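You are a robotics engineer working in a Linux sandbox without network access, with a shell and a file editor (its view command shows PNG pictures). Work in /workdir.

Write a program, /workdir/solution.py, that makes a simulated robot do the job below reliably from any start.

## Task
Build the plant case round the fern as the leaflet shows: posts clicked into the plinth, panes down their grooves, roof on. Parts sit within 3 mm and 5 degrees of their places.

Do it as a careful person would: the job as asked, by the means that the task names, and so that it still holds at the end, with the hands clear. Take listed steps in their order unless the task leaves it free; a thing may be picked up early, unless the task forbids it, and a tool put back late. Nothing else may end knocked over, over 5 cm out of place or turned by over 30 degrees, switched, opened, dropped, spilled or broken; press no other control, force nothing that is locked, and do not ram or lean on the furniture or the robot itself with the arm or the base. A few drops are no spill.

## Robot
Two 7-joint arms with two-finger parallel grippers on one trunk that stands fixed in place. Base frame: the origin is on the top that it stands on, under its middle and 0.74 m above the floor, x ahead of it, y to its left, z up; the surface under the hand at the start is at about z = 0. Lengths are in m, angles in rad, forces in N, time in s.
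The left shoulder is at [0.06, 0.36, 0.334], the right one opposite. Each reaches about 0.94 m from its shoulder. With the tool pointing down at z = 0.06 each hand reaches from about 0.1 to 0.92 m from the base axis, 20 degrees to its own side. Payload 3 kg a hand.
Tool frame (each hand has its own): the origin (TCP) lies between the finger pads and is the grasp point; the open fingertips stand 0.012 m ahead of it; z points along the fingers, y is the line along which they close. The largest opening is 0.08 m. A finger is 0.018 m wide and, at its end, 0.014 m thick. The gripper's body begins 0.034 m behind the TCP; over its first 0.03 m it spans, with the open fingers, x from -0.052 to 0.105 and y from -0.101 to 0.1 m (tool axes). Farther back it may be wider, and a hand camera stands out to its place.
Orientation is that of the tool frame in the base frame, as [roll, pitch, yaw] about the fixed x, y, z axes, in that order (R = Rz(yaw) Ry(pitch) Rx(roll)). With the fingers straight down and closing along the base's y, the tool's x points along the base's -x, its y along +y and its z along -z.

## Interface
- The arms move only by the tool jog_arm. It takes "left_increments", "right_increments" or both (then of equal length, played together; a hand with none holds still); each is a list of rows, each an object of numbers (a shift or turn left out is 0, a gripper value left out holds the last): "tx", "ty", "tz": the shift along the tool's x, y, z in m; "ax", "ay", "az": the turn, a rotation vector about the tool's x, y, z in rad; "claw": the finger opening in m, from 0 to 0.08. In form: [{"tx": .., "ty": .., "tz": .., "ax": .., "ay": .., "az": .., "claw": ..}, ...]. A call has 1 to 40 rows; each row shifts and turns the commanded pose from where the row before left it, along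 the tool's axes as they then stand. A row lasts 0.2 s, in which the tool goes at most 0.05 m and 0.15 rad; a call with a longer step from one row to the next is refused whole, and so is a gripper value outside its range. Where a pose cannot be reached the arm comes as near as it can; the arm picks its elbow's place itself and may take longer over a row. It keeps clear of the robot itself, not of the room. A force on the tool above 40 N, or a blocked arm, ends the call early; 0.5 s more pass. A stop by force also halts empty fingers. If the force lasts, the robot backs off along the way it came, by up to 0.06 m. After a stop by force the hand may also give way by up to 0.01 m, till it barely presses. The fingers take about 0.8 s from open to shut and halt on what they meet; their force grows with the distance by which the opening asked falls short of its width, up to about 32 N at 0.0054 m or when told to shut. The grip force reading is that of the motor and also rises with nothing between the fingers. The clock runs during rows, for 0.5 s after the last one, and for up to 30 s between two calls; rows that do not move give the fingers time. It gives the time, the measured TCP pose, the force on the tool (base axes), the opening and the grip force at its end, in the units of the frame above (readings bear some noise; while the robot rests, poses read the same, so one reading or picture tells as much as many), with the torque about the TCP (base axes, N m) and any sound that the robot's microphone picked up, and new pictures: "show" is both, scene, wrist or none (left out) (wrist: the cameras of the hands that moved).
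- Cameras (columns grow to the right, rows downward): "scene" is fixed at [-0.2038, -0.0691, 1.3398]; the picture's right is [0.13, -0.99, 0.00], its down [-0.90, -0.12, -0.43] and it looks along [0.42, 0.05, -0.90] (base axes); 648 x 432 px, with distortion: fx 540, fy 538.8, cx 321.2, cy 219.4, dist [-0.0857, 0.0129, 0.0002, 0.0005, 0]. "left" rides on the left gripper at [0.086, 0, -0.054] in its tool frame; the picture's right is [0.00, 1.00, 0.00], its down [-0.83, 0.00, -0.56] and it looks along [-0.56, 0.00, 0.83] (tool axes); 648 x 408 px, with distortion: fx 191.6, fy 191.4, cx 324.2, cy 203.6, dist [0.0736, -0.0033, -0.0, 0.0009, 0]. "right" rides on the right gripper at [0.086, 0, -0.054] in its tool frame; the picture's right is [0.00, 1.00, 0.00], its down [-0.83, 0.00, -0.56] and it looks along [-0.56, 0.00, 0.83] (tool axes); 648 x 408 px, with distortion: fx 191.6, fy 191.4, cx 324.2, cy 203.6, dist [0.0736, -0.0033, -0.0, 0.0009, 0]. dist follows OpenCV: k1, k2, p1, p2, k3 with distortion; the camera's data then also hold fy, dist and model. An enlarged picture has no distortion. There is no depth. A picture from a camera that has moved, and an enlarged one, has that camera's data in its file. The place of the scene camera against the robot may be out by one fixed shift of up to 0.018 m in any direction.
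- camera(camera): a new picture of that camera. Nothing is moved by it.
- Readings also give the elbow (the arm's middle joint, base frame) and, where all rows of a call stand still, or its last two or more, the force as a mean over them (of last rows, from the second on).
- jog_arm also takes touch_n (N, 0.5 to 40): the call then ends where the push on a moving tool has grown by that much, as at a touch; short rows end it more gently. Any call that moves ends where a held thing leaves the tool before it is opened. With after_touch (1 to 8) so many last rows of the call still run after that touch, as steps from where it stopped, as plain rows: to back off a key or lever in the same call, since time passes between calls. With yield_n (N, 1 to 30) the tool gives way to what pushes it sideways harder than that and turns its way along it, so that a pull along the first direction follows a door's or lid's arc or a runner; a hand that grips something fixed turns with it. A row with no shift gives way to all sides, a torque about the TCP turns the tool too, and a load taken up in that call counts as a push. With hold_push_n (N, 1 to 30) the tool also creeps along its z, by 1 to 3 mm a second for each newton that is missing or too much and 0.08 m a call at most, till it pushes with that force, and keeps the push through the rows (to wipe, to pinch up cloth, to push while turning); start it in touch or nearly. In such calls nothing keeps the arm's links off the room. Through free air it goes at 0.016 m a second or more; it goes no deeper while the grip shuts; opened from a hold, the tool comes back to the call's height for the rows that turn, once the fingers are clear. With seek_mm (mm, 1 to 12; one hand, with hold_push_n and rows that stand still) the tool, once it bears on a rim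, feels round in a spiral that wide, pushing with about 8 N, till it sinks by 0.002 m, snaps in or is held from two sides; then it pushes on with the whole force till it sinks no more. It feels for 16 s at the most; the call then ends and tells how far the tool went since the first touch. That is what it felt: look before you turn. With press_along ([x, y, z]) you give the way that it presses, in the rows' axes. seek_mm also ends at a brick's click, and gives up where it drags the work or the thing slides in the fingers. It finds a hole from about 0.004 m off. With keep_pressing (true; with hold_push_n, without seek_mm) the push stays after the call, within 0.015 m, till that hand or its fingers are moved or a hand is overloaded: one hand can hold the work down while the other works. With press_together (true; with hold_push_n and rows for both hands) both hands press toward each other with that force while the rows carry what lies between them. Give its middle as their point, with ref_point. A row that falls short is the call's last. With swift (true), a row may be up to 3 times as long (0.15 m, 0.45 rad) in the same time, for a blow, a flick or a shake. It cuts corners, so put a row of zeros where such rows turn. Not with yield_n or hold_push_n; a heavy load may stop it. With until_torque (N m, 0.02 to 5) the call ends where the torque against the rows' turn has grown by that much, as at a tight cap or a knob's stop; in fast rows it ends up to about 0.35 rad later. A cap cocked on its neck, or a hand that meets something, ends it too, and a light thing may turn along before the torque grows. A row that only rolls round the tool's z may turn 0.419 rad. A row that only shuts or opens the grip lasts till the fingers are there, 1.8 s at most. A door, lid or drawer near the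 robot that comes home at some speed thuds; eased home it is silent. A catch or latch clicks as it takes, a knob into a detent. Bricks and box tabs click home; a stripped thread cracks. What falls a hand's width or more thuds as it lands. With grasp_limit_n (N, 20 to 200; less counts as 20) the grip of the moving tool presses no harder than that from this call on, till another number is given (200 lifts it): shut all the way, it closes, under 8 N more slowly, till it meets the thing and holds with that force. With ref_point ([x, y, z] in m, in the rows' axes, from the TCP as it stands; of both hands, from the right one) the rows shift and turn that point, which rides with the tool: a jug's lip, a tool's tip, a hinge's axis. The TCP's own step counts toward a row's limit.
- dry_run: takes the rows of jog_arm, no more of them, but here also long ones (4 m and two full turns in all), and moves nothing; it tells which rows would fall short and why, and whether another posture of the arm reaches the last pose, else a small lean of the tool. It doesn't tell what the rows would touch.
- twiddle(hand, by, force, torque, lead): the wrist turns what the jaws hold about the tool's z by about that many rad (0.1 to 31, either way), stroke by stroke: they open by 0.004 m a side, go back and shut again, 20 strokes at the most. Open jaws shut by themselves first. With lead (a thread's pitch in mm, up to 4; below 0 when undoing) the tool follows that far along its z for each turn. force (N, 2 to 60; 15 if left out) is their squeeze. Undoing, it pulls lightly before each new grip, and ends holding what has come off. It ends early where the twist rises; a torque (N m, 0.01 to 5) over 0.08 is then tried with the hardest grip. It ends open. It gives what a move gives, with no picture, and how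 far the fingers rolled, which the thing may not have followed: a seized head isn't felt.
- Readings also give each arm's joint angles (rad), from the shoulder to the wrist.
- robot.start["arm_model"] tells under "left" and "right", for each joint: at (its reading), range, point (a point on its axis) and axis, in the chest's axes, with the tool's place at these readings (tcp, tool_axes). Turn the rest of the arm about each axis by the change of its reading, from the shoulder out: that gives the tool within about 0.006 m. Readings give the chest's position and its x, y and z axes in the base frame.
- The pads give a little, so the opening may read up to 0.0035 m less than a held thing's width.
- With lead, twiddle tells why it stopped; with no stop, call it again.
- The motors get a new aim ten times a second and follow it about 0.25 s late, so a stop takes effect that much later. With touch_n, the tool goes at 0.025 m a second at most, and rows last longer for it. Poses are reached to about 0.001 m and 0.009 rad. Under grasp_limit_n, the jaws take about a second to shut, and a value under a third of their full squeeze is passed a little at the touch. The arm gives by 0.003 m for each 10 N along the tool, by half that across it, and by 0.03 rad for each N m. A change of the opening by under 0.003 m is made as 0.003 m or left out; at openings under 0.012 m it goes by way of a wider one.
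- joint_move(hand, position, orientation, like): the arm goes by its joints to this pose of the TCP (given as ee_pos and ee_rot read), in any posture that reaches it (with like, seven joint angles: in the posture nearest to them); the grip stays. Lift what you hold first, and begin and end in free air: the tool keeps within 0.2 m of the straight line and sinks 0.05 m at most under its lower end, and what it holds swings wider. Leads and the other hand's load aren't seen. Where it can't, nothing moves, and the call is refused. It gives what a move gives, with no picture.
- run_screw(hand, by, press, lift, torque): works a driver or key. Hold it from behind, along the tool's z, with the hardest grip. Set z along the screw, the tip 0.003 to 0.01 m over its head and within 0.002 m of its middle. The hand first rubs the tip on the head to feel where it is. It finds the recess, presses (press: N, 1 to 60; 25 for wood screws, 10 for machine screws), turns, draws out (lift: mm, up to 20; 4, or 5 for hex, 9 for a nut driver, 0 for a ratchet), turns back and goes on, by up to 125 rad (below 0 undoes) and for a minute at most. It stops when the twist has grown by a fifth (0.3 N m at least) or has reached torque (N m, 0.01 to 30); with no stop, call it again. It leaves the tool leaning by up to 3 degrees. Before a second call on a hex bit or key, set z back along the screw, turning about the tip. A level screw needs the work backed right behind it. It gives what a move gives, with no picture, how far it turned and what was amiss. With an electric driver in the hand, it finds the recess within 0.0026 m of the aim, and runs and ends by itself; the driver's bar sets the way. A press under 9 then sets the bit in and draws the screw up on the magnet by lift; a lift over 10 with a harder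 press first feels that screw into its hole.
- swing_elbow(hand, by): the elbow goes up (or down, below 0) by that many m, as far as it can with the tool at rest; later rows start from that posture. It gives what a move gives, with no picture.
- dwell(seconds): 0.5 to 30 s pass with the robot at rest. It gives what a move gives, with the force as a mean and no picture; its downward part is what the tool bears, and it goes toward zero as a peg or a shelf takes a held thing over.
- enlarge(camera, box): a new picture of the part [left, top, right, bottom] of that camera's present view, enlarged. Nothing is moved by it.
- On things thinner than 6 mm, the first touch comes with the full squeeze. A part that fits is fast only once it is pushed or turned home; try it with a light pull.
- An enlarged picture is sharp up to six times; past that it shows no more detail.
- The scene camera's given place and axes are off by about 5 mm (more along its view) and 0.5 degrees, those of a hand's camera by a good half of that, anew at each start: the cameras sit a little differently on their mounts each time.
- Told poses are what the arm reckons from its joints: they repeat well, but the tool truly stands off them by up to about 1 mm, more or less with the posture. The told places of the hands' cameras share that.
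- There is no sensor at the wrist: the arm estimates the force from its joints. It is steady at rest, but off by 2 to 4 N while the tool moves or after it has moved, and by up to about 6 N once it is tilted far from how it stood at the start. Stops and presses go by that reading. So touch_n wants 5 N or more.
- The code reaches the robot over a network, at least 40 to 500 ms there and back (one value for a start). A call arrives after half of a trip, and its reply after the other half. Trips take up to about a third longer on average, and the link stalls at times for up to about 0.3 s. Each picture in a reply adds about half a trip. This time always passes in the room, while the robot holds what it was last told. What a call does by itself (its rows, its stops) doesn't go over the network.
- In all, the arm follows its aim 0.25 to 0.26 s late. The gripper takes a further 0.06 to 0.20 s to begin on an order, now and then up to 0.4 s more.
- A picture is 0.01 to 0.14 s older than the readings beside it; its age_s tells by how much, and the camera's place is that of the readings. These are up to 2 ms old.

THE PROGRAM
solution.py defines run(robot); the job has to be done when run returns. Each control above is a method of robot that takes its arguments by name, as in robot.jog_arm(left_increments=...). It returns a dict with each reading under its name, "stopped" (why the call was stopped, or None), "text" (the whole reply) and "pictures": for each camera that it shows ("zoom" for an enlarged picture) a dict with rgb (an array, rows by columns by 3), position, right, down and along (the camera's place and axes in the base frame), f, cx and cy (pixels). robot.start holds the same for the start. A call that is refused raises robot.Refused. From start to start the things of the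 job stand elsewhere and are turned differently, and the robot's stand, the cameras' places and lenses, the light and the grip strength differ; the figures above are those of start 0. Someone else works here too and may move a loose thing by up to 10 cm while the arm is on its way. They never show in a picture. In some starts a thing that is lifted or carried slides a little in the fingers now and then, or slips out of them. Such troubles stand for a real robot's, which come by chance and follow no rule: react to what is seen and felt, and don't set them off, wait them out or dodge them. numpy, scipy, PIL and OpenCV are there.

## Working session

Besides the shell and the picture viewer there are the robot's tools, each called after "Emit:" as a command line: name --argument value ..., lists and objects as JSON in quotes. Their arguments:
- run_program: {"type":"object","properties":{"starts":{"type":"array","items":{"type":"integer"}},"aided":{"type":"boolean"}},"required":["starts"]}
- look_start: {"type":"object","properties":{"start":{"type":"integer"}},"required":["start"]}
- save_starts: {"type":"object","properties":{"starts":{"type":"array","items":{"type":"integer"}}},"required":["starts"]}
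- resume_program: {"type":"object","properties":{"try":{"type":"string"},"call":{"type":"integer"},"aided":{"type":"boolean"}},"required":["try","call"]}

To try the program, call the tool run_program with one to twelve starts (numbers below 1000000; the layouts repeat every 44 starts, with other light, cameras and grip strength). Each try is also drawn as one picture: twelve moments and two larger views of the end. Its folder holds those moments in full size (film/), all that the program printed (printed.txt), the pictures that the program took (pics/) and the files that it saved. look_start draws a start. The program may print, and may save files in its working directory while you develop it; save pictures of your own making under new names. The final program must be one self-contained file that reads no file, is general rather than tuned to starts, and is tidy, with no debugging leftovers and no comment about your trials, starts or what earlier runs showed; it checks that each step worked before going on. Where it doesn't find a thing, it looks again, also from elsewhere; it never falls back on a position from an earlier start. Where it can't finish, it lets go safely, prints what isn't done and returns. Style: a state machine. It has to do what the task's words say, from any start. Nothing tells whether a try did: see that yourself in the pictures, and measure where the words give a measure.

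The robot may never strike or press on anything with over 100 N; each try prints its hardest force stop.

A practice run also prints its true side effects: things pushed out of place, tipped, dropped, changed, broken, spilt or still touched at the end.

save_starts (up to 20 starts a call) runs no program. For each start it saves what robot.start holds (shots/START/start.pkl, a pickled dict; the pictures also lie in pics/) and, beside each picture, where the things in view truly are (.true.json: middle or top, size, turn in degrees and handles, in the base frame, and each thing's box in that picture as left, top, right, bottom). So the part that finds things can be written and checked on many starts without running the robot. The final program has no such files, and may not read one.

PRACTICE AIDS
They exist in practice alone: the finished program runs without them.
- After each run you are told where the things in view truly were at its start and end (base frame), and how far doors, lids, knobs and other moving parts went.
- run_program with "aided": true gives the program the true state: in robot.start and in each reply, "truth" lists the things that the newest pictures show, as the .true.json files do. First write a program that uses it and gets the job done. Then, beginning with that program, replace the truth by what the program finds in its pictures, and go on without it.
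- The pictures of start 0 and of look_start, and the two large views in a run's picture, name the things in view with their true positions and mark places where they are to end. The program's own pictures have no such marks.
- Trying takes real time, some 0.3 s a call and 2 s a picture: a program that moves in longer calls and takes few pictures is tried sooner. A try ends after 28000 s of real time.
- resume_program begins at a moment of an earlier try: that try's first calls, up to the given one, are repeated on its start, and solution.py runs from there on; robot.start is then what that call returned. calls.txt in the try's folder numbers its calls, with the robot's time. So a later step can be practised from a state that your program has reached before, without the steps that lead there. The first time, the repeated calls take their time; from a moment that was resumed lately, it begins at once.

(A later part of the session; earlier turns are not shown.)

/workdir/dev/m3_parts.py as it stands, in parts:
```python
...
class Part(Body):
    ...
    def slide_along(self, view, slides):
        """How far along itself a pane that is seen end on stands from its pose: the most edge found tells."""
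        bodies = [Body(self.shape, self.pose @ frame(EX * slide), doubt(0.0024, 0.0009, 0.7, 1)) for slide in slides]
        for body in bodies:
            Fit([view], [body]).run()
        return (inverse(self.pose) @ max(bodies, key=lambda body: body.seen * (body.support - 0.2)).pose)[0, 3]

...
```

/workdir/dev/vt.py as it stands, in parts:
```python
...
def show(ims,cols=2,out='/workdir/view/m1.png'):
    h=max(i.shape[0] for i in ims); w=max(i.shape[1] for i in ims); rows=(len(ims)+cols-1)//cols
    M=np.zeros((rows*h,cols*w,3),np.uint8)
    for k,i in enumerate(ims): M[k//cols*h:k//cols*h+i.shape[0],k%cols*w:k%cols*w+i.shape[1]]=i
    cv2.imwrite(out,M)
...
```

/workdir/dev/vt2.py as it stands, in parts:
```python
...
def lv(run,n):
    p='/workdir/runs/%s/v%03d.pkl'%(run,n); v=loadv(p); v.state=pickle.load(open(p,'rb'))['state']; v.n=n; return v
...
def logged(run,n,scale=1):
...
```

Emit:
run_program --starts '[3000,3001,3002,3003,3004,3005,3006,3007]' --aided true

```text
start 3000: the program ran to its end; ended at 151 s after 78 calls; force stops 0; side effects: none; picture: runs/040_start3000/film.png
truly, at the start (base frame, m): slate plinth middle [0.381, -0.018, 0.015], turned -64.0 degrees; potted button fern middle [0.117, -0.23, 0.051], turned 69.0 degrees; long pane middle [0.488, -0.325, 0.075], turned -90.0 degrees; short pane middle [0.323, -0.325, 0.075], turned -90.0 degrees; short pane middle [0.378, -0.325, 0.075], turned -90.0 degrees; long pane middle [0.433, -0.325, 0.075], turned -90.0 degrees; hipped roof middle [0.398, 0.346, 0.047], turned 174.0 degrees; corner post middle [0.24, 0.386, 0.087], turned -87.0 degrees; corner post middle [0.244, 0.316, 0.087], turned -87.0 degrees; corner post middle [0.248, 0.247, 0.087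], turned -87.0 degrees; corner post middle [0.252, 0.177, 0.087], turned -87.0 degrees; case leaflet middle [0.64, -0.02, 0.133], turned -90.0 degrees; left case parts board middle [0.351, 0.287, 0.014], turned -87.0 degrees; potted snake plant middle [0.653, 0.535, 0.289], turned 90.0 degrees; right case parts board middle [0.37, -0.325, 0.019], turned -90.0 degrees
truly, at the end (base frame, m): slate plinth middle [0.381, -0.018, 0.015], turned -64.0 degrees; potted button fern middle [0.117, -0.23, 0.051], turned 69.0 degrees; long pane middle [0.552, -0.277, 0.052], turned -76.0 degrees; short pane middle [0.323, -0.325, 0.075], turned -90.0 degrees; short pane middle [0.378, -0.325, 0.075], turned -90.0 degrees; long pane middle [0.433, -0.325, 0.075], turned -90.0 degrees; hipped roof middle [0.398, 0.346, 0.047], turned 174.0 degrees; corner post middle [0.24, 0.386, 0.087], turned -87.0 degrees; corner post middle [0.244, 0.316, 0.087], turned -87.0 degrees; corner post middle [0.248, 0.247, 0.087], turned -87.0 degrees; corner post middle [0.252, 0.177, 0.087], turned -87.0 degrees; right case parts board middle [0.37, -0.325, 0.019], turned -90.0 degrees; case leaflet middle [0.641, -0.02, 0.133], turned -90.0 degrees
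{'kind': 'long pane', 'nth': 0, 'frac': 0.3265158142126079}
carry_over: dropped by the test
no pinch way
t 150.4 calls 78 cpu 27 MB 409

start 3001: the program ran to its end; ended at 129 s after 76 calls; force stops 0; side effects: none; picture: runs/040_start3001/film.png
truly, at the start (base frame, m): slate plinth middle [0.415, -0.031, 0.015], turned -99.0 degrees; potted button fern middle [0.247, -0.181, 0.06], turned 180.0 degrees; long pane middle [0.488, -0.325, 0.075], turned -90.0 degrees; short pane middle [0.323, -0.325, 0.075], turned -90.0 degrees; short pane middle [0.378, -0.325, 0.075], turned -90.0 degrees; long pane middle [0.433, -0.325, 0.075], turned -90.0 degrees; hipped roof middle [0.391, 0.25, 0.047], turned -102.0 degrees; corner post middle [0.25, 0.39, 0.087], turned -88.0 degrees; corner post middle [0.252, 0.32, 0.087], turned -88.0 degrees; corner post middle [0.254, 0.25, 0.087], turned -88.0 degrees; corner post middle [0.256, 0.181, 0.087], turned -88.0 degrees; case leaflet middle [0.642, 0.064, 0.133], turned -91.0 degrees; potted snake plant middle [0.653, 0.535, 0.289], turned 90.0 degrees; right case parts board middle [0.37, -0.325, 0.019], turned -90.0 degrees; left case parts board middle [0.358, 0.289, 0.014], turned -88.0 degrees
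truly, at the end (base frame, m): slate plinth middle [0.415, -0.031, 0.015], turned -99.0 degrees; potted button fern middle [0.247, -0.181, 0.06], turned 180.0 degrees; long pane middle [0.488, -0.325, 0.075], turned -90.0 degrees; short pane middle [0.306, -0.415, 0.026], turned -82.0 degrees; short pane middle [0.379, -0.324, 0.075], turned -90.0 degrees; long pane middle [0.433, -0.325, 0.075], turned -90.0 degrees; hipped roof middle [0.391, 0.25, 0.047], turned -102.0 degrees; corner post middle [0.25, 0.39, 0.087], turned -88.0 degrees; corner post middle [0.252, 0.32, 0.087], turned -88.0 degrees; corner post middle [0.254, 0.25, 0.087], turned -88.0 degrees; corner post middle [0.256, 0.181, 0.087], turned -88.0 degrees; right case parts board middle [0.37, -0.325, 0.019], turned -90.0 degrees
{'kind': 'short pane', 'nth': 0, 'frac': 0.7188404261116191}
carry_over: dropped by the test
no pinch way
t 128.5 calls 76 cpu 24 MB 413

start 3002: the program ran to its end; ended at 127 s after 70 calls; force stops 0; side effects: none; picture: runs/040_start3002/film.png
truly, at the start (base frame, m): slate plinth middle [0.353, -0.077, 0.015], turned -122.0 degrees; potted button fern middle [0.228, -0.268, 0.06], turned 27.0 degrees; long pane middle [0.488, -0.375, 0.075], turned -90.0 degrees; short pane middle [0.323, -0.375, 0.075], turned -90.0 degrees; short pane middle [0.378, -0.375, 0.075], turned -90.0 degrees; long pane middle [0.433, -0.375, 0.075], turned -90.0 degrees; hipped roof middle [0.434, 0.287, 0.047], turned -11.0 degrees; corner post middle [0.249, 0.348, 0.087], turned -88.0 degrees; corner post middle [0.251, 0.278, 0.087], turned -88.0 degrees; corner post middle [0.254, 0.208, 0.087], turned -88.0 degrees; corner post middle [0.256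, 0.138, 0.087], turned -88.0 degrees; case leaflet middle [0.645, -0.073, 0.133], turned -89.0 degrees; right case parts board middle [0.37, -0.375, 0.019], turned -90.0 degrees; potted snake plant middle [0.653, 0.485, 0.289], turned 90.0 degrees; left case parts board middle [0.357, 0.247, 0.014], turned -88.0 degrees
truly, at the end (base frame, m): slate plinth middle [0.353, -0.077, 0.015], turned -122.0 degrees; potted button fern middle [0.228, -0.268, 0.06], turned 27.0 degrees; long pane middle [0.488, -0.375, 0.075], turned -90.0 degrees; short pane middle [0.322, -0.354, 0.074], turned -90.0 degrees; short pane middle [0.378, -0.375, 0.075], turned -90.0 degrees; long pane middle [0.433, -0.375, 0.075], turned -90.0 degrees; hipped roof middle [0.434, 0.287, 0.047], turned -11.0 degrees; corner post middle [0.249, 0.348, 0.087], turned -88.0 degrees; corner post middle [0.251, 0.278, 0.087], turned -88.0 degrees; corner post middle [0.254, 0.208, 0.087], turned -88.0 degrees; corner post middle [0.256, 0.138, 0.087], turned -88.0 degrees
{'kind': 'short pane', 'nth': 0, 'frac': 0.49390167019888354}
carry_over: dropped by the test
stands
t 127.0 calls 70 cpu 25 MB 409

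start 3003: the program ran to its end; ended at 203 s after 104 calls; force stops 0; side effects: pc pane0 is still touched; picture: runs/040_start3003/film.png
truly, at the start (base frame, m): slate plinth middle [0.405, -0.067, 0.015], turned 102.0 degrees; potted button fern middle [0.266, -0.257, 0.06], turned -86.0 degrees; long pane middle [0.488, -0.375, 0.075], turned -90.0 degrees; short pane middle [0.323, -0.375, 0.075], turned -90.0 degrees; short pane middle [0.378, -0.375, 0.075], turned -90.0 degrees; long pane middle [0.433, -0.375, 0.075], turned -90.0 degrees; hipped roof middle [0.395, 0.311, 0.047], turned -24.0 degrees; corner post middle [0.24, 0.351, 0.087], turned -91.0 degrees; corner post middle [0.238, 0.281, 0.087], turned -91.0 degrees; corner post middle [0.237, 0.211, 0.087], turned -91.0 degrees; corner post middle [0.236, 0.141, 0.087], turned -91.0 degrees; case leaflet middle [0.64, -0.07, 0.133], turned -90.0 degrees; right case parts board middle [0.37, -0.375, 0.019], turned -90.0 degrees; potted snake plant middle [0.653, 0.485, 0.289], turned 90.0 degrees
truly, at the end (base frame, m): slate plinth middle [0.405, -0.067, 0.015], turned 102.0 degrees; potted button fern middle [0.266, -0.257, 0.06], turned -86.0 degrees; long pane middle [0.4, -0.418, 0.779], turned 180.0 degrees; short pane middle [0.323, -0.375, 0.075], turned -90.0 degrees; short pane middle [0.378, -0.375, 0.075], turned -90.0 degrees; long pane middle [0.433, -0.375, 0.075], turned -90.0 degrees; hipped roof middle [0.395, 0.311, 0.047], turned -24.0 degrees; corner post middle [0.24, 0.351, 0.087], turned -91.0 degrees; corner post middle [0.238, 0.281, 0.087], turned -91.0 degrees; corner post middle [0.237, 0.211, 0.087], turned -91.0 degrees; corner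 post middle [0.236, 0.141, 0.087], turned -91.0 degrees
{'kind': 'long pane', 'nth': 0, 'frac': 0.5819132656952827}
carry_over: dropped by the test
after lift 0.013 {'name': 'long pane', 'centre': [0.46, -0.144, 0.126], 'size': [0.149, 0.008, 0.131], 'yaw': -87.0, 'tilt': 88, 'foot_top_z': [0.111, 0.141]}
parked 0.013 {'name': 'long pane', 'centre': [0.4, -0.418, 0.779], 'size': [0.149, 0.008, 0.131], 'yaw': 180.0, 'tilt': 90, 'foot_top_z': [0.73, 0.827]}
swung 0.013 {'name': 'long pane', 'centre': [0.4, -0.418, 0.779], 'size': [0.149, 0.008, 0.131], 'yaw': 180.0, 'tilt': 90, 'foot_top_z': [0.73, 0.827]}
t 201.9 calls 104 cpu 27 MB 416

start 3004: the program ran to its end; ended at 195 s after 110 calls; force stops 0; side effects: pc pane3 is still touched; picture: runs/040_start3004/film.png
truly, at the start (base frame, m): slate plinth middle [0.315, 0.031, 0.015], turned -159.0 degrees; potted button fern middle [0.159, -0.206, 0.051], turned 62.0 degrees; long pane middle [0.488, -0.275, 0.075], turned -90.0 degrees; short pane middle [0.323, -0.275, 0.075], turned -90.0 degrees; short pane middle [0.378, -0.275, 0.075], turned -90.0 degrees; long pane middle [0.433, -0.275, 0.075], turned -90.0 degrees; hipped roof middle [0.448, 0.413, 0.047], turned -178.0 degrees; corner post middle [0.247, 0.437, 0.087], turned -89.0 degrees; corner post middle [0.249, 0.367, 0.087], turned -89.0 degrees; corner post middle [0.25, 0.297, 0.087], turned -89.0 degrees; corner post middle [0.252, 0.227, 0.087], turned -89.0 degrees; case leaflet middle [0.648, 0.014, 0.133], turned -90.0 degrees; potted snake plant middle [0.653, 0.585, 0.289], turned 90.0 degrees; right case parts board middle [0.37, -0.275, 0.019], turned -90.0 degrees; left case parts board middle [0.354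, 0.334, 0.014], turned -89.0 degrees; yellow cloth middle [0.448, 0.648, 0.025], its own corners [[0.516, 0.712, 0.001], [0.461, 0.628, 0.001], [0.366, 0.516, 0.001], [0.409, 0.741, 0.004]], 25% lying open
truly, at the end (base frame, m): slate plinth middle [0.315, 0.031, 0.015], turned -159.0 degrees; potted button fern middle [0.159, -0.206, 0.051], turned 62.0 degrees; long pane middle [0.488, -0.275, 0.075], turned -90.0 degrees; short pane middle [0.323, -0.275, 0.075], turned -90.0 degrees; short pane middle [0.378, -0.275, 0.075], turned -90.0 degrees; long pane middle [0.402, -0.302, 0.782], turned 180.0 degrees; hipped roof middle [0.448, 0.413, 0.047], turned -178.0 degrees; corner post middle [0.247, 0.437, 0.087], turned -89.0 degrees; corner post middle [0.249, 0.367, 0.087], turned -89.0 degrees; corner post middle [0.25, 0.297, 0.087], turned -89.0 degrees; corner post middle [0.252, 0.227, 0.087], turned -89.0 degrees
{'kind': 'long pane', 'nth': 0, 'frac': 0.7018285458266246}
carry_over: dropped by the test
after lift 0.0131 {'name': 'long pane', 'centre': [0.467, -0.508, 0.103], 'size': [0.149, 0.008, 0.131], 'yaw': 88.0, 'tilt': 89, 'foot_top_z': [0.098, 0.109]}
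parked 0.0131 {'name': 'long pane', 'centre': [0.401, -0.302, 0.783], 'size': [0.149, 0.008, 0.131], 'yaw': -180.0, 'tilt': 90, 'foot_top_z': [0.735, 0.83]}
swung 0.0131 {'name': 'long pane', 'centre': [0.402, -0.302, 0.782], 'size': [0.149, 0.008, 0.131], 'yaw': 180.0, 'tilt': 90, 'foot_top_z': [0.735, 0.829]}
t 194.2 calls 109 cpu 30 MB 417

start 3005: the program ran to its end; ended at 155 s after 79 calls; force stops 0; side effects: none; picture: runs/040_start3005/film.png
truly, at the start (base frame, m): slate plinth middle [0.371, -0.08, 0.015], turned -80.0 degrees; potted button fern middle [0.223, -0.239, 0.06], turned 151.0 degrees; long pane middle [0.489, -0.375, 0.075], turned -90.0 degrees; short pane middle [0.324, -0.375, 0.075], turned -90.0 degrees; short pane middle [0.379, -0.375, 0.075], turned -90.0 degrees; long pane middle [0.434, -0.375, 0.075], turned -90.0 degrees; hipped roof middle [0.409, 0.173, 0.047], turned 80.0 degrees; corner post middle [0.255, 0.359, 0.087], turned -90.0 degrees; corner post middle [0.256, 0.289, 0.087], turned -90.0 degrees; corner post middle [0.256, 0.219, 0.087], turned -90.0 degrees; corner post middle [0.257, 0.149, 0.087], turned -90.0 degrees; case leaflet middle [0.648, -0.069, 0.133], turned -90.0 degrees; right case parts board middle [0.37, -0.375, 0.019], turned -90.0 degrees; potted snake plant middle [0.652, 0.485, 0.289], turned 90.0 degrees; left case parts board middle [0.361, 0.254, 0.014], turned -90.0 degrees
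truly, at the end (base frame, m): slate plinth middle [0.371, -0.08, 0.015], turned -80.0 degrees; potted button fern middle [0.223, -0.239, 0.06], turned 151.0 degrees; long pane middle [0.492, -0.269, 0.026], turned -62.0 degrees; short pane middle [0.323, -0.375, 0.075], turned -90.0 degrees; short pane middle [0.378, -0.375, 0.075], turned -90.0 degrees; long pane middle [0.434, -0.376, 0.075], turned -89.0 degrees; hipped roof middle [0.409, 0.173, 0.047], turned 80.0 degrees; corner post middle [0.255, 0.359, 0.087], turned -90.0 degrees; corner post middle [0.256, 0.289, 0.087], turned -90.0 degrees; corner post middle [0.256, 0.219, 0.087], turned -90.0 degrees; corner post middle [0.257, 0.149, 0.087], turned -90.0 degrees; case leaflet middle [0.65, -0.068, 0.133], turned -90.0 degrees; right case parts board middle [0.369, -0.375, 0.019], turned -90.0 degrees
{'kind': 'long pane', 'nth': 0, 'frac': 0.5868938278333907}
carry_over: dropped by the test
no pinch way
t 154.8 calls 79 cpu 26 MB 409

start 3006: the program ran to its end; ended at 134 s after 77 calls; force stops 0; side effects: none; picture: runs/040_start3006/film.png
truly, at the start (base frame, m): slate plinth middle [0.339, 0.02, 0.015], turned -114.0 degrees; long pane middle [0.488, -0.275, 0.075], turned -90.0 degrees; short pane middle [0.323, -0.275, 0.075], turned -90.0 degrees; short pane middle [0.378, -0.275, 0.075], turned -90.0 degrees; long pane middle [0.433, -0.275, 0.075], turned -90.0 degrees; hipped roof middle [0.396, 0.337, 0.047], turned 109.0 degrees; corner post middle [0.253, 0.44, 0.087], turned -92.0 degrees; corner post middle [0.252, 0.37, 0.087], turned -92.0 degrees; corner post middle [0.25, 0.3, 0.087], turned -92.0 degrees; corner post middle [0.248, 0.23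, 0.087], turned -92.0 degrees; case leaflet middle [0.644, 0.058, 0.133], turned -90.0 degrees; left case parts board middle [0.356, 0.332, 0.014], turned -92.0 degrees; potted snake plant middle [0.653, 0.585, 0.289], turned 90.0 degrees; right case parts board middle [0.37, -0.275, 0.019], turned -90.0 degrees; yellow cloth middle [0.448, 0.648, 0.025], its own corners [[0.516, 0.712, 0.001], [0.461, 0.628, 0.001], [0.366, 0.516, 0.001], [0.409, 0.741, 0.004]], 25% lying open
truly, at the end (base frame, m): slate plinth middle [0.339, 0.02, 0.015], turned -114.0 degrees; potted button fern middle [0.136, -0.202, 0.027], turned -97.0 degrees; long pane middle [0.493, -0.275, 0.074], turned -90.0 degrees; short pane middle [0.323, -0.275, 0.075], turned -90.0 degrees; short pane middle [0.378, -0.275, 0.075], turned -90.0 degrees; long pane middle [0.44, -0.225, 0.057], turned -90.0 degrees; hipped roof middle [0.396, 0.337, 0.047], turned 109.0 degrees; corner post middle [0.253, 0.44, 0.087], turned -92.0 degrees; corner post middle [0.252, 0.37, 0.087], turned -92.0 degrees; corner post middle [0.25, 0.3, 0.087], turned -92.0 degrees; corner post middle [0.248, 0.23, 0.087], turned -92.0 degrees; right case parts board middle [0.37, -0.275, 0.019], turned -90.0 degrees; case leaflet middle [0.644, 0.058, 0.133], turned -90.0 degrees
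{'kind': 'long pane', 'nth': 0, 'frac': 0.6480976952613225}
carry_over: dropped by the test
no pinch way
t 133.4 calls 77 cpu 27 MB 411

start 3007: the program ran to its end; ended at 144 s after 77 calls; force stops 0; side effects: none; picture: runs/040_start3007/film.png
truly, at the start (base frame, m): slate plinth middle [0.32, -0.063, 0.015], turned 2.0 degrees; potted button fern middle [0.237, -0.273, 0.06], turned -17.0 degrees; long pane middle [0.489, -0.375, 0.075], turned -90.0 degrees; short pane middle [0.324, -0.375, 0.075], turned -90.0 degrees; short pane middle [0.379, -0.375, 0.075], turned -90.0 degrees; long pane middle [0.434, -0.375, 0.075], turned -90.0 degrees; hipped roof middle [0.403, 0.231, 0.047], turned -94.0 degrees; corner post middle [0.245, 0.346, 0.087], turned -94.0 degrees; corner post middle [0.241, 0.276, 0.087], turned -94.0 degrees; corner post middle [0.236, 0.206, 0.087], turned -94.0 degrees; corner post middle [0.232, 0.136, 0.087], turned -94.0 degrees; right case parts board middle [0.37, -0.375, 0.019], turned -90.0 degrees; case leaflet middle [0.64, -0.07, 0.133], turned -90.0 degrees; potted snake plant middle [0.652, 0.485, 0.289], turned 90.0 degrees; left case parts board middle [0.343, 0.235, 0.014], turned -94.0 degrees
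truly, at the end (base frame, m): slate plinth middle [0.32, -0.063, 0.015], turned 2.0 degrees; potted button fern middle [0.237, -0.273, 0.06], turned -17.0 degrees; long pane middle [0.495, -0.255, 0.025], turned -83.0 degrees; short pane middle [0.323, -0.375, 0.075], turned -90.0 degrees; short pane middle [0.378, -0.375, 0.075], turned -90.0 degrees; long pane middle [0.437, -0.375, 0.074], turned -90.0 degrees; hipped roof middle [0.403, 0.231, 0.047], turned -94.0 degrees; corner post middle [0.245, 0.346, 0.087], turned -94.0 degrees; corner post middle [0.241, 0.276, 0.087], turned -94.0 degrees; corner post middle [0.236, 0.206, 0.087], turned -94.0 degrees; corner post middle [0.232, 0.136, 0.087], turned -94.0 degrees; case leaflet middle [0.641, -0.07, 0.133], turned -90.0 degrees; right case parts board middle [0.37, -0.375, 0.019], turned -90.0 degrees
{'kind': 'long pane', 'nth': 0, 'frac': 0.40482431619634385}
carry_over: dropped by the test
no pinch way
t 143.6 calls 77 cpu 26 MB 407
```

```bash
cd /workdir; for s in 3000 3001 3002 3003 3004 3005 3006 3007; do echo == $s; grep -E "truth \{|cand|touch at|width|dwe|dwell" runs/040_start$s/log.txt | cut -c1-190 | head -7; done; python3 - <<'E'
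import glob,cv2,numpy as np
ims=[]
for s in range(3000,3008):
    f=sorted(glob.glob(f'/workdir/runs/040_start{s}/pics/*scene.png'))[1]
    im=cv2.imread(f)[70:300,290:590]; im=cv2.resize(im,None,fx=1.6,fy=1.6); cv2.putText(im,str(s),(4,16),0,.6,(0,255,255),1); ims.append(im)
cv2.imwrite('/workdir/view/m.png',np.vstack([np.hstack(ims[:4]),np.hstack(ims[4:])]))
E
```

```text
== 3000
  truth {'name': 'long pane', 'centre': [0.552, -0.277, 0.052], 'size': [0.149, 0.008, 0.131], 'yaw': -76.0, 'tilt': 50, 'foot_top_z': [0.007, 0.097]}
  # cand <case [ 600.8 -260.8    4.1] rot [ 45.05   4.01 -74.8 ] sup 0.15/75>
  # cand <case [ 505.  -288.9   10.2] rot [-49.85   0.82 -75.6 ] sup 0.38/73>
== 3001
  truth {'name': 'short pane', 'centre': [0.306, -0.415, 0.026], 'size': [0.109, 0.008, 0.131], 'yaw': -82.0, 'tilt': 90, 'foot_top_z': [0.007, 0.044]}
  # cand <case [ 368.7 -403.4   25.7] rot [ 90.91  -4.51 -82.51] sup 0.25/79>
  # cand <case [ 241.9 -426.    32.1] rot [-91.72   9.26 -82.18] sup 0.38/83>
== 3002
  truth {'name': 'short pane', 'centre': [0.322, -0.354, 0.074], 'size': [0.109, 0.008, 0.131], 'yaw': -90.0, 'tilt': 3, 'foot_top_z': [0.009, 0.14]}
== 3003
  truth {'name': 'long pane', 'centre': [0.461, -0.142, 0.026], 'size': [0.149, 0.008, 0.131], 'yaw': -87.0, 'tilt': 88, 'foot_top_z': [0.011, 0.042]}
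  # cand <case [ 524.6 -137.4   23.6] rot [ 87.54   5.9  -87.27] sup 0.54/78>
  # cand <case [ 399.9 -143.5   30.7] rot [-93.21   3.19 -86.71] sup 0.37/82>
  # touch at [ 0.5 -0.5 -0.3] rot [ 0.07  0.   -0.07]
  # width 0.0130
  truth {'name': 'long pane', 'centre': [0.46, -0.143, 0.026], 'size': [0.149, 0.008, 0.131], 'yaw': -87.0, 'tilt': 88, 'foot_top_z': [0.011, 0.041]}
  truth {'name': 'long pane', 'centre': [0.46, -0.144, 0.056], 'size': [0.149, 0.008, 0.131], 'yaw': -87.0, 'tilt': 88, 'foot_top_z': [0.041, 0.071]}
== 3004
  truth {'name': 'long pane', 'centre': [0.467, -0.507, 0.003], 'size': [0.149, 0.008, 0.131], 'yaw': 88.0, 'tilt': 89, 'foot_top_z': [-0.002, 0.008]}
  # cand <case [ 407.  -504.5    3.3] rot [90.77  1.73 87.75] sup 0.36/77>
  # cand <case [ 532.2 -509.8    1. ] rot [-88.55   0.92  87.63] sup 0.46/77>
  # touch at [ 0.3  0.5 -0.1] rot [-0.15 -0.   -0.09]
  # width 0.0131
  truth {'name': 'long pane', 'centre': [0.468, -0.507, 0.003], 'size': [0.149, 0.008, 0.131], 'yaw': 88.0, 'tilt': 89, 'foot_top_z': [-0.002, 0.008]}
  truth {'name': 'long pane', 'centre': [0.468, -0.508, 0.033], 'size': [0.149, 0.008, 0.131], 'yaw': 88.0, 'tilt': 89, 'foot_top_z': [0.028, 0.038]}
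== 3005
  truth {'name': 'long pane', 'centre': [0.492, -0.269, 0.026], 'size': [0.149, 0.008, 0.131], 'yaw': -62.0, 'tilt': 89, 'foot_top_z': [0.005, 0.048]}
  # cand <case [ 548.3 -238.8   25.1] rot [ 89.26 -12.87 -62.43] sup 0.47/81>
  # cand <case [ 439.7 -299.8   30.5] rot [-92.07  -0.39 -62.42] sup 0.24/80>
== 3006
  truth {'name': 'long pane', 'centre': [0.44, -0.225, 0.057], 'size': [0.149, 0.008, 0.131], 'yaw': -90.0, 'tilt': 46, 'foot_top_z': [0.007, 0.107]}
  # cand <case [ 489.5 -231.4    8.9] rot [ 47.38  -7.4  -89.87] sup 0.21/77>
  # cand <case [ 392.7 -227.2   11.2] rot [-45.72  -1.31 -89.95] sup 0.51/74>
== 3007
  truth {'name': 'long pane', 'centre': [0.495, -0.255, 0.025], 'size': [0.149, 0.008, 0.131], 'yaw': -83.0, 'tilt': 78, 'foot_top_z': [0.007, 0.043]}
  # cand <case [ 558.9 -244.5   16.7] rot [ 86.27  -3.11 -82.89] sup 0.26/86>
  # cand <case [ 430.  -263.2   10.8] rot [-77.16  -0.26 -82.66] sup 0.54/81>
```

View /workdir/view/m.png

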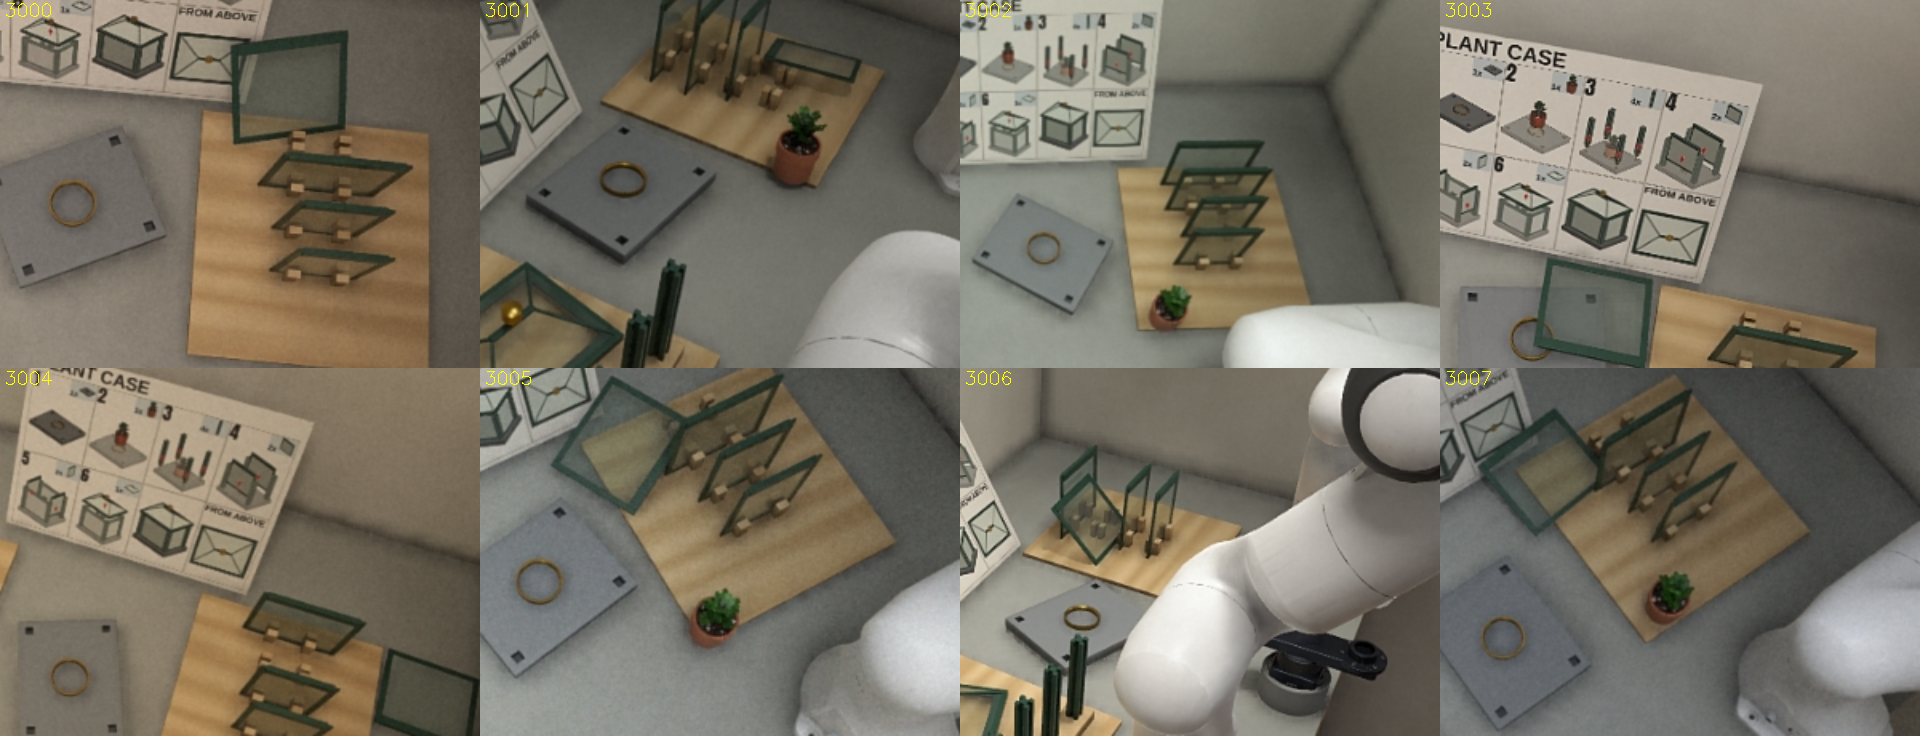

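```bash
cd /workdir
cat dev/vt2.py; cat dev/t_surv3.py | head -30; sed -n 330,375p dev/m2_vision.py; grep -n "survey\|pinch" runs/040_start3005/log.txt | grep -i "camera\|enl" | cut -c1-60 | tr '\n' ';'
```

```text
exec(open('/workdir/dev/vt.py').read())
for m in ('m3_parts',): exec(open('/workdir/dev/%s.py'%m).read())
KIND={k.name:k for k in KINDS}
def lv(run,n):
    p='/workdir/runs/%s/v%03d.pkl'%(run,n); v=loadv(p); v.state=pickle.load(open(p,'rb'))['state']; v.n=n; return v
def lvs(run,label=None):
    out=[]
    for p in sorted(glob.glob('/workdir/runs/%s/v*.pkl'%run)):
        d=pickle.load(open(p,'rb'))
        if label is None or d['label'] in label: out.append(lv(run,int(p[-7:-4])))
    return out
def logged(run,n,scale=1):
    v=lv(run,n); im=cv2.resize(v.rgb[:,:,::-1].astype(np.uint8),None,fx=scale,fy=scale,interpolation=cv2.INTER_CUBIC)
    for k in range(n,n+3):
        try: F=pickle.load(open('/workdir/runs/%s/f%03d.pkl'%(run,k),'rb'))
        except FileNotFoundError: continue
        hit=False
        for m,px,g in F:
            if m==n:
                hit=True
                for p,s in zip(px,g):
                    q=np.round((p+.5)*scale-.5).astype(int); im[q[1],q[0]]=im[q[1],q[0]+1]=(0,255,255) if s>.4 else (255,0,255)
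        if hit: break
    cv2.putText(im,'%s %d %s'%(run,n,v.label),(4,14),0,.45,(255,255,0)); return im
exec(open('/workdir/dev/t_surv.py').read())
from types import SimpleNamespace as NS
exec(open('/workdir/dev/m4_job.py').read())
OUT=[]
def TRACE(*a): OUT.append(a)
def FIT(f): return f
def seat_of(kind,seat): return min(kind.seats,key=lambda s:np.abs(s-seat).sum())
for arg in sys.argv[1:]:
  if arg[0]=='-': continue
  run,_,only=arg.partition(':')
  for gi,g in enumerate(surveys(run)):
    if only and str(gi) not in only: continue
    th=things(g); S=Survey(g); t=time.time(); st=g[0].state; OUT.clear()
    j=Job.__new__(Job); j.plinth=None; j.built=[]; j.loose=[]
    j.find_room(S) if len(g)==6 else setattr(j,'room',leaflet_blocks(.49,0,.3))
    if gi and st['plinth'] is not None:
        j.plinth=Body(plinth_shape(),st['plinth'])
        for n,s in st['built']: p=Part(KIND[n],s); p.seat=seat_of(KIND[n],s); j.built.append(p)
    nb=len(j.built); j.find_case(S); tp=th['slate plinth'][0]
    print(run,gi,'built',nb,'case',['%.2f/%.2f d%.0f'%(a[2],a[1].support,1000*np.linalg.norm(a[1].pose[:2,3]-tp['centre'][:2])) for a in OUT],'fern %.2f'%S.score(FERN.marks,j.plinth.pose@FERN.seats[0]),end=' '); OUT.clear()
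    if len(g)<6: print(); continue
    j.find_parts(S)
    print('missing',[k.name for k in KINDS for _ in range(len(j.open_seats(k))-sum(p.kind is k for p in j.loose))],'%.0fs'%(time.time()-t))
    for a in OUT:
        p=a[2]; l=label(p,th); ok=p in j.loose
        if ok!=l.startswith('TRUE') or p.lies or '-v' in sys.argv or a[1]*p.support<p.kind.least_merit*1.3 and ok or not ok and a[1]*p.support>p.kind.least_merit*.8: print('    ',p.kind.name,'lies' if p.lies else '','%.2f/%.2f'%(a[1],p.support),l,'ACCEPTED' if ok else 'rejected',p.middle)
    sys.stdout.flush()

    def solve(self, traces, matches, change):
        """Robust least squares for the change of the unknowns."""
        rates = np.vstack([(t.normals[:, None] @ t.rates)[:, 0] / t.sigma[:, None] for t in traces]) * self.doubt
        wanted = np.concatenate([way / t.sigma for t, (way, _) in zip(traces, matches)])
        weight = np.concatenate([t.weight * sure for t, (_, sure) in zip(traces, matches)])
        miss = np.zeros(len(wanted)) if change is None else wanted
        for _ in range(6):
            weighted = rates.T * (weight / (1 + miss ** 2 / 2))
            normal = weighted @ rates + np.eye(len(self.doubt))
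            step = np.linalg.solve(normal, weighted @ wanted - self.state / self.doubt)
            miss = wanted - rates @ step
        self.state += step * self.doubt

    def run(self):
        """Moves the bodies to where the last view shows them, and notes how much of their edges was found."""
        traces = self.traces()
        if traces:
            groups = {}
            for trace in traces:
                groups.setdefault((trace.body, self.slot[trace.view]), []).append(trace)
            changes = {key: self.search(group) for key, group in groups.items()}
            self.solve(traces, [t.match(changes[t.body, self.slot[t.view]], 4) for t in traces], None)
        still = np.zeros(len(self.state))
        for reach in (5, 3.5, 3):
            traces = self.traces()
            if traces:
                self.solve(traces, [trace.match(still, reach) for trace in traces], still)
        traces = self.traces()
        poses = [self.own(body) if body.held else self.placed(self.views[-1], body) for body in self.bodies]
        for body, pose in zip(self.bodies, poses):
            found = body.seen = 0.0
            for trace in traces:
                if trace.body is body:
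                    way, sure = trace.match(still, 3)
                    found += trace.weight @ (sure * np.exp(-(way / trace.sigma) ** 2 / 4))
                    body.seen += trace.weight.sum()
            body.pose, body.support = pose, found / max(body.seen, 1.0)
        self.last = traces
        return self

7:7 survey camera {'camera': 'left'} ;9:9 survey camera {'camera': 'left'} ;11:11 survey camera {'camera': 'left'} ;14:14 survey camera {'camera': 'right'} ;16:16 survey camera {'camera': 'right'} ;18:18 survey camera {'camera': 'right'} ;62:20 survey enlarge {'camera': 'right', 'box': [124, 0, 554;64:22 survey enlarge {'camera': 'right', 'box': [98, 0, 529,;66:24 survey enlarge {'camera': 'right', 'box': [126, 23, 49;73:29 survey enlarge {'camera': 'left', 'box': [189, 70, 455;75:31 survey enlarge {'camera': 'left', 'box': [138, 0, 552,;77:33 survey enlarge {'camera': 'left', 'box': [109, 0, 535,;148:53 survey camera {'camera': 'left'} ;150:55 survey camera {'camera': 'left'} ;152:57 survey camera {'camera': 'left'} ;154:59 survey camera {'camera': 'left'} ;158:63 survey camera {'camera': 'right'} ;160:65 survey camera {'camera': 'right'} ;162:67 survey camera {'camera': 'right'} ;164:69 survey camera {'camera': 'right'} ;212:73 pinch camera {'camera': 'scene'} ;217:77 pinch enlarge {'camera': 'right', 'box': [186, 0, 526;219:79 pinch enlarge {'camera': 'right', 'box': [130, 0, 481;
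```

```bash
cd /workdir && cat tools/ov.py; for s in 3004 3003 3007; do grep -B3 -m1 "# cand" runs/040_start$s/log.txt | cut -c1-80; done
```

```text
#!/usr/bin/env python3
# ov.py RUN n n ... (or RUN:n) -> view/m1.png with logged fit overlay
exec(open('/workdir/dev/vt2.py').read())
run=None; ims=[]
for a in sys.argv[1:]:
    if '_' in a: run=a
    else: ims.append(logged(run,int(a)))
show(ims,2)
76 pinch enlarge {'camera': 'right', 'box': [200, 0, 531, 208]} 
77 pinch jog right t 152.1 [0.4473, -0.4724, 0.1898] [-3.14, 0.0, -1.051] F [0.4
78 pinch enlarge {'camera': 'right', 'box': [152, 0, 494, 215]} 
  # cand <case [ 407.  -504.5    3.3] rot [90.77  1.73 87.75] sup 0.36/77>
76 pinch enlarge {'camera': 'right', 'box': [221, 0, 557, 211]} 
77 pinch jog right t 164.1 [0.4955, -0.1223, 0.1899] [-3.14, -0.002, -2.62] F [1
78 pinch enlarge {'camera': 'right', 'box': [168, 0, 517, 219]} 
  # cand <case [ 524.6 -137.4   23.6] rot [ 87.54   5.9  -87.27] sup 0.54/78>
75 pinch enlarge {'camera': 'right', 'box': [231, 0, 535, 191]} 
76 pinch jog right t 143.6 [0.5348, -0.255, 0.1902] [-3.14, 0.005, 3.14] F [0.8,
77 pinch enlarge {'camera': 'right', 'box': [156, 0, 470, 197]} 
  # cand <case [ 558.9 -244.5   16.7] rot [ 86.27  -3.11 -82.89] sup 0.26/86>
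```

```bash
cd /workdir && cat dev/vt.py | head -30; python3 - <<'E'
exec(open('/workdir/dev/vt2.py').read())
ims=[logged('040_start3004',78,1),lv('040_start3004',78).rgb[:,:,::-1].astype(np.uint8),logged('040_start3003',78,1),lv('040_start3003',78).rgb[:,:,::-1].astype(np.uint8)]
show(ims,2)
E
```

```text
import pickle,time,sys,json
from types import SimpleNamespace as NS
for m in ('m0_head','m1_motion','m2_vision','m2b_find'): exec(open('/workdir/dev/%s.py'%m).read())
np.set_printoptions(precision=2,suppress=True,linewidth=170)
def load(path,hand):
    d=pickle.load(open(path+'.pkl','rb')); r=d['rep']
    tool=frame(r[hand+'_ee_pos'],Rotation.from_euler('xyz',r[hand+'_ee_rot']).as_matrix())
    v=View(d['pic'],NS(pose=tool,opening=r[hand+'_opening'],mount=np.eye(4))); v.rep=r; return v
def overlay(fit,view,scale=1):
    im=cv2.resize(view.rgb[:,:,::-1].astype(np.uint8),None,fx=scale,fy=scale,interpolation=cv2.INTER_CUBIC)
    for t in fit.last:
        if t.view is view:
            way,sure=t.match(np.zeros(len(fit.state)),3); g=sure*np.exp(-(way/t.sigma)**2/4)
            for p,s in zip(t.pixels,g):
                q=np.round((p+.5)*scale-.5).astype(int); im[q[1],q[0]]=im[q[1],q[0]+1]=(0,255,255) if s>.4 else (255,0,255)
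    return im
def show(ims,cols=2,out='/workdir/view/m1.png'):
    h=max(i.shape[0] for i in ims); w=max(i.shape[1] for i in ims); rows=(len(ims)+cols-1)//cols
    M=np.zeros((rows*h,cols*w,3),np.uint8)
    for k,i in enumerate(ims): M[k//cols*h:k//cols*h+i.shape[0],k%cols*w:k%cols*w+i.shape[1]]=i
    cv2.imwrite(out,M)
def pp(p): return '%s rot %s'%(p[:3,3]*1000,Rotation.from_matrix(p[:3,:3]).as_euler('xyz',degrees=True))
STAND=lambda s,a: np.array([s,s,0,0,0,a])
import glob
def loadv(path):
    d=pickle.load(open(path,'rb')); r=d['rep']; hand=d['hand']; p=d['pic']; p['rgb']=cv2.imdecode(p['rgb'],1)[:,:,::-1]
    tool=frame(r[hand+'_ee_pos'],Rotation.from_euler('xyz',r[hand+'_ee_rot']).as_matrix())
    v=View(p,NS(pose=tool,opening=r[hand+'_opening'],mount=d.get('mount',np.eye(4)))); v.rep=r; v.hand=hand; v.label=d['label']; v.path=path; return v
def loadrun(run): return [loadv(p) for p in sorted(glob.glob('/workdir/runs/%s/v*.pkl'%run))]
def things(views):
```

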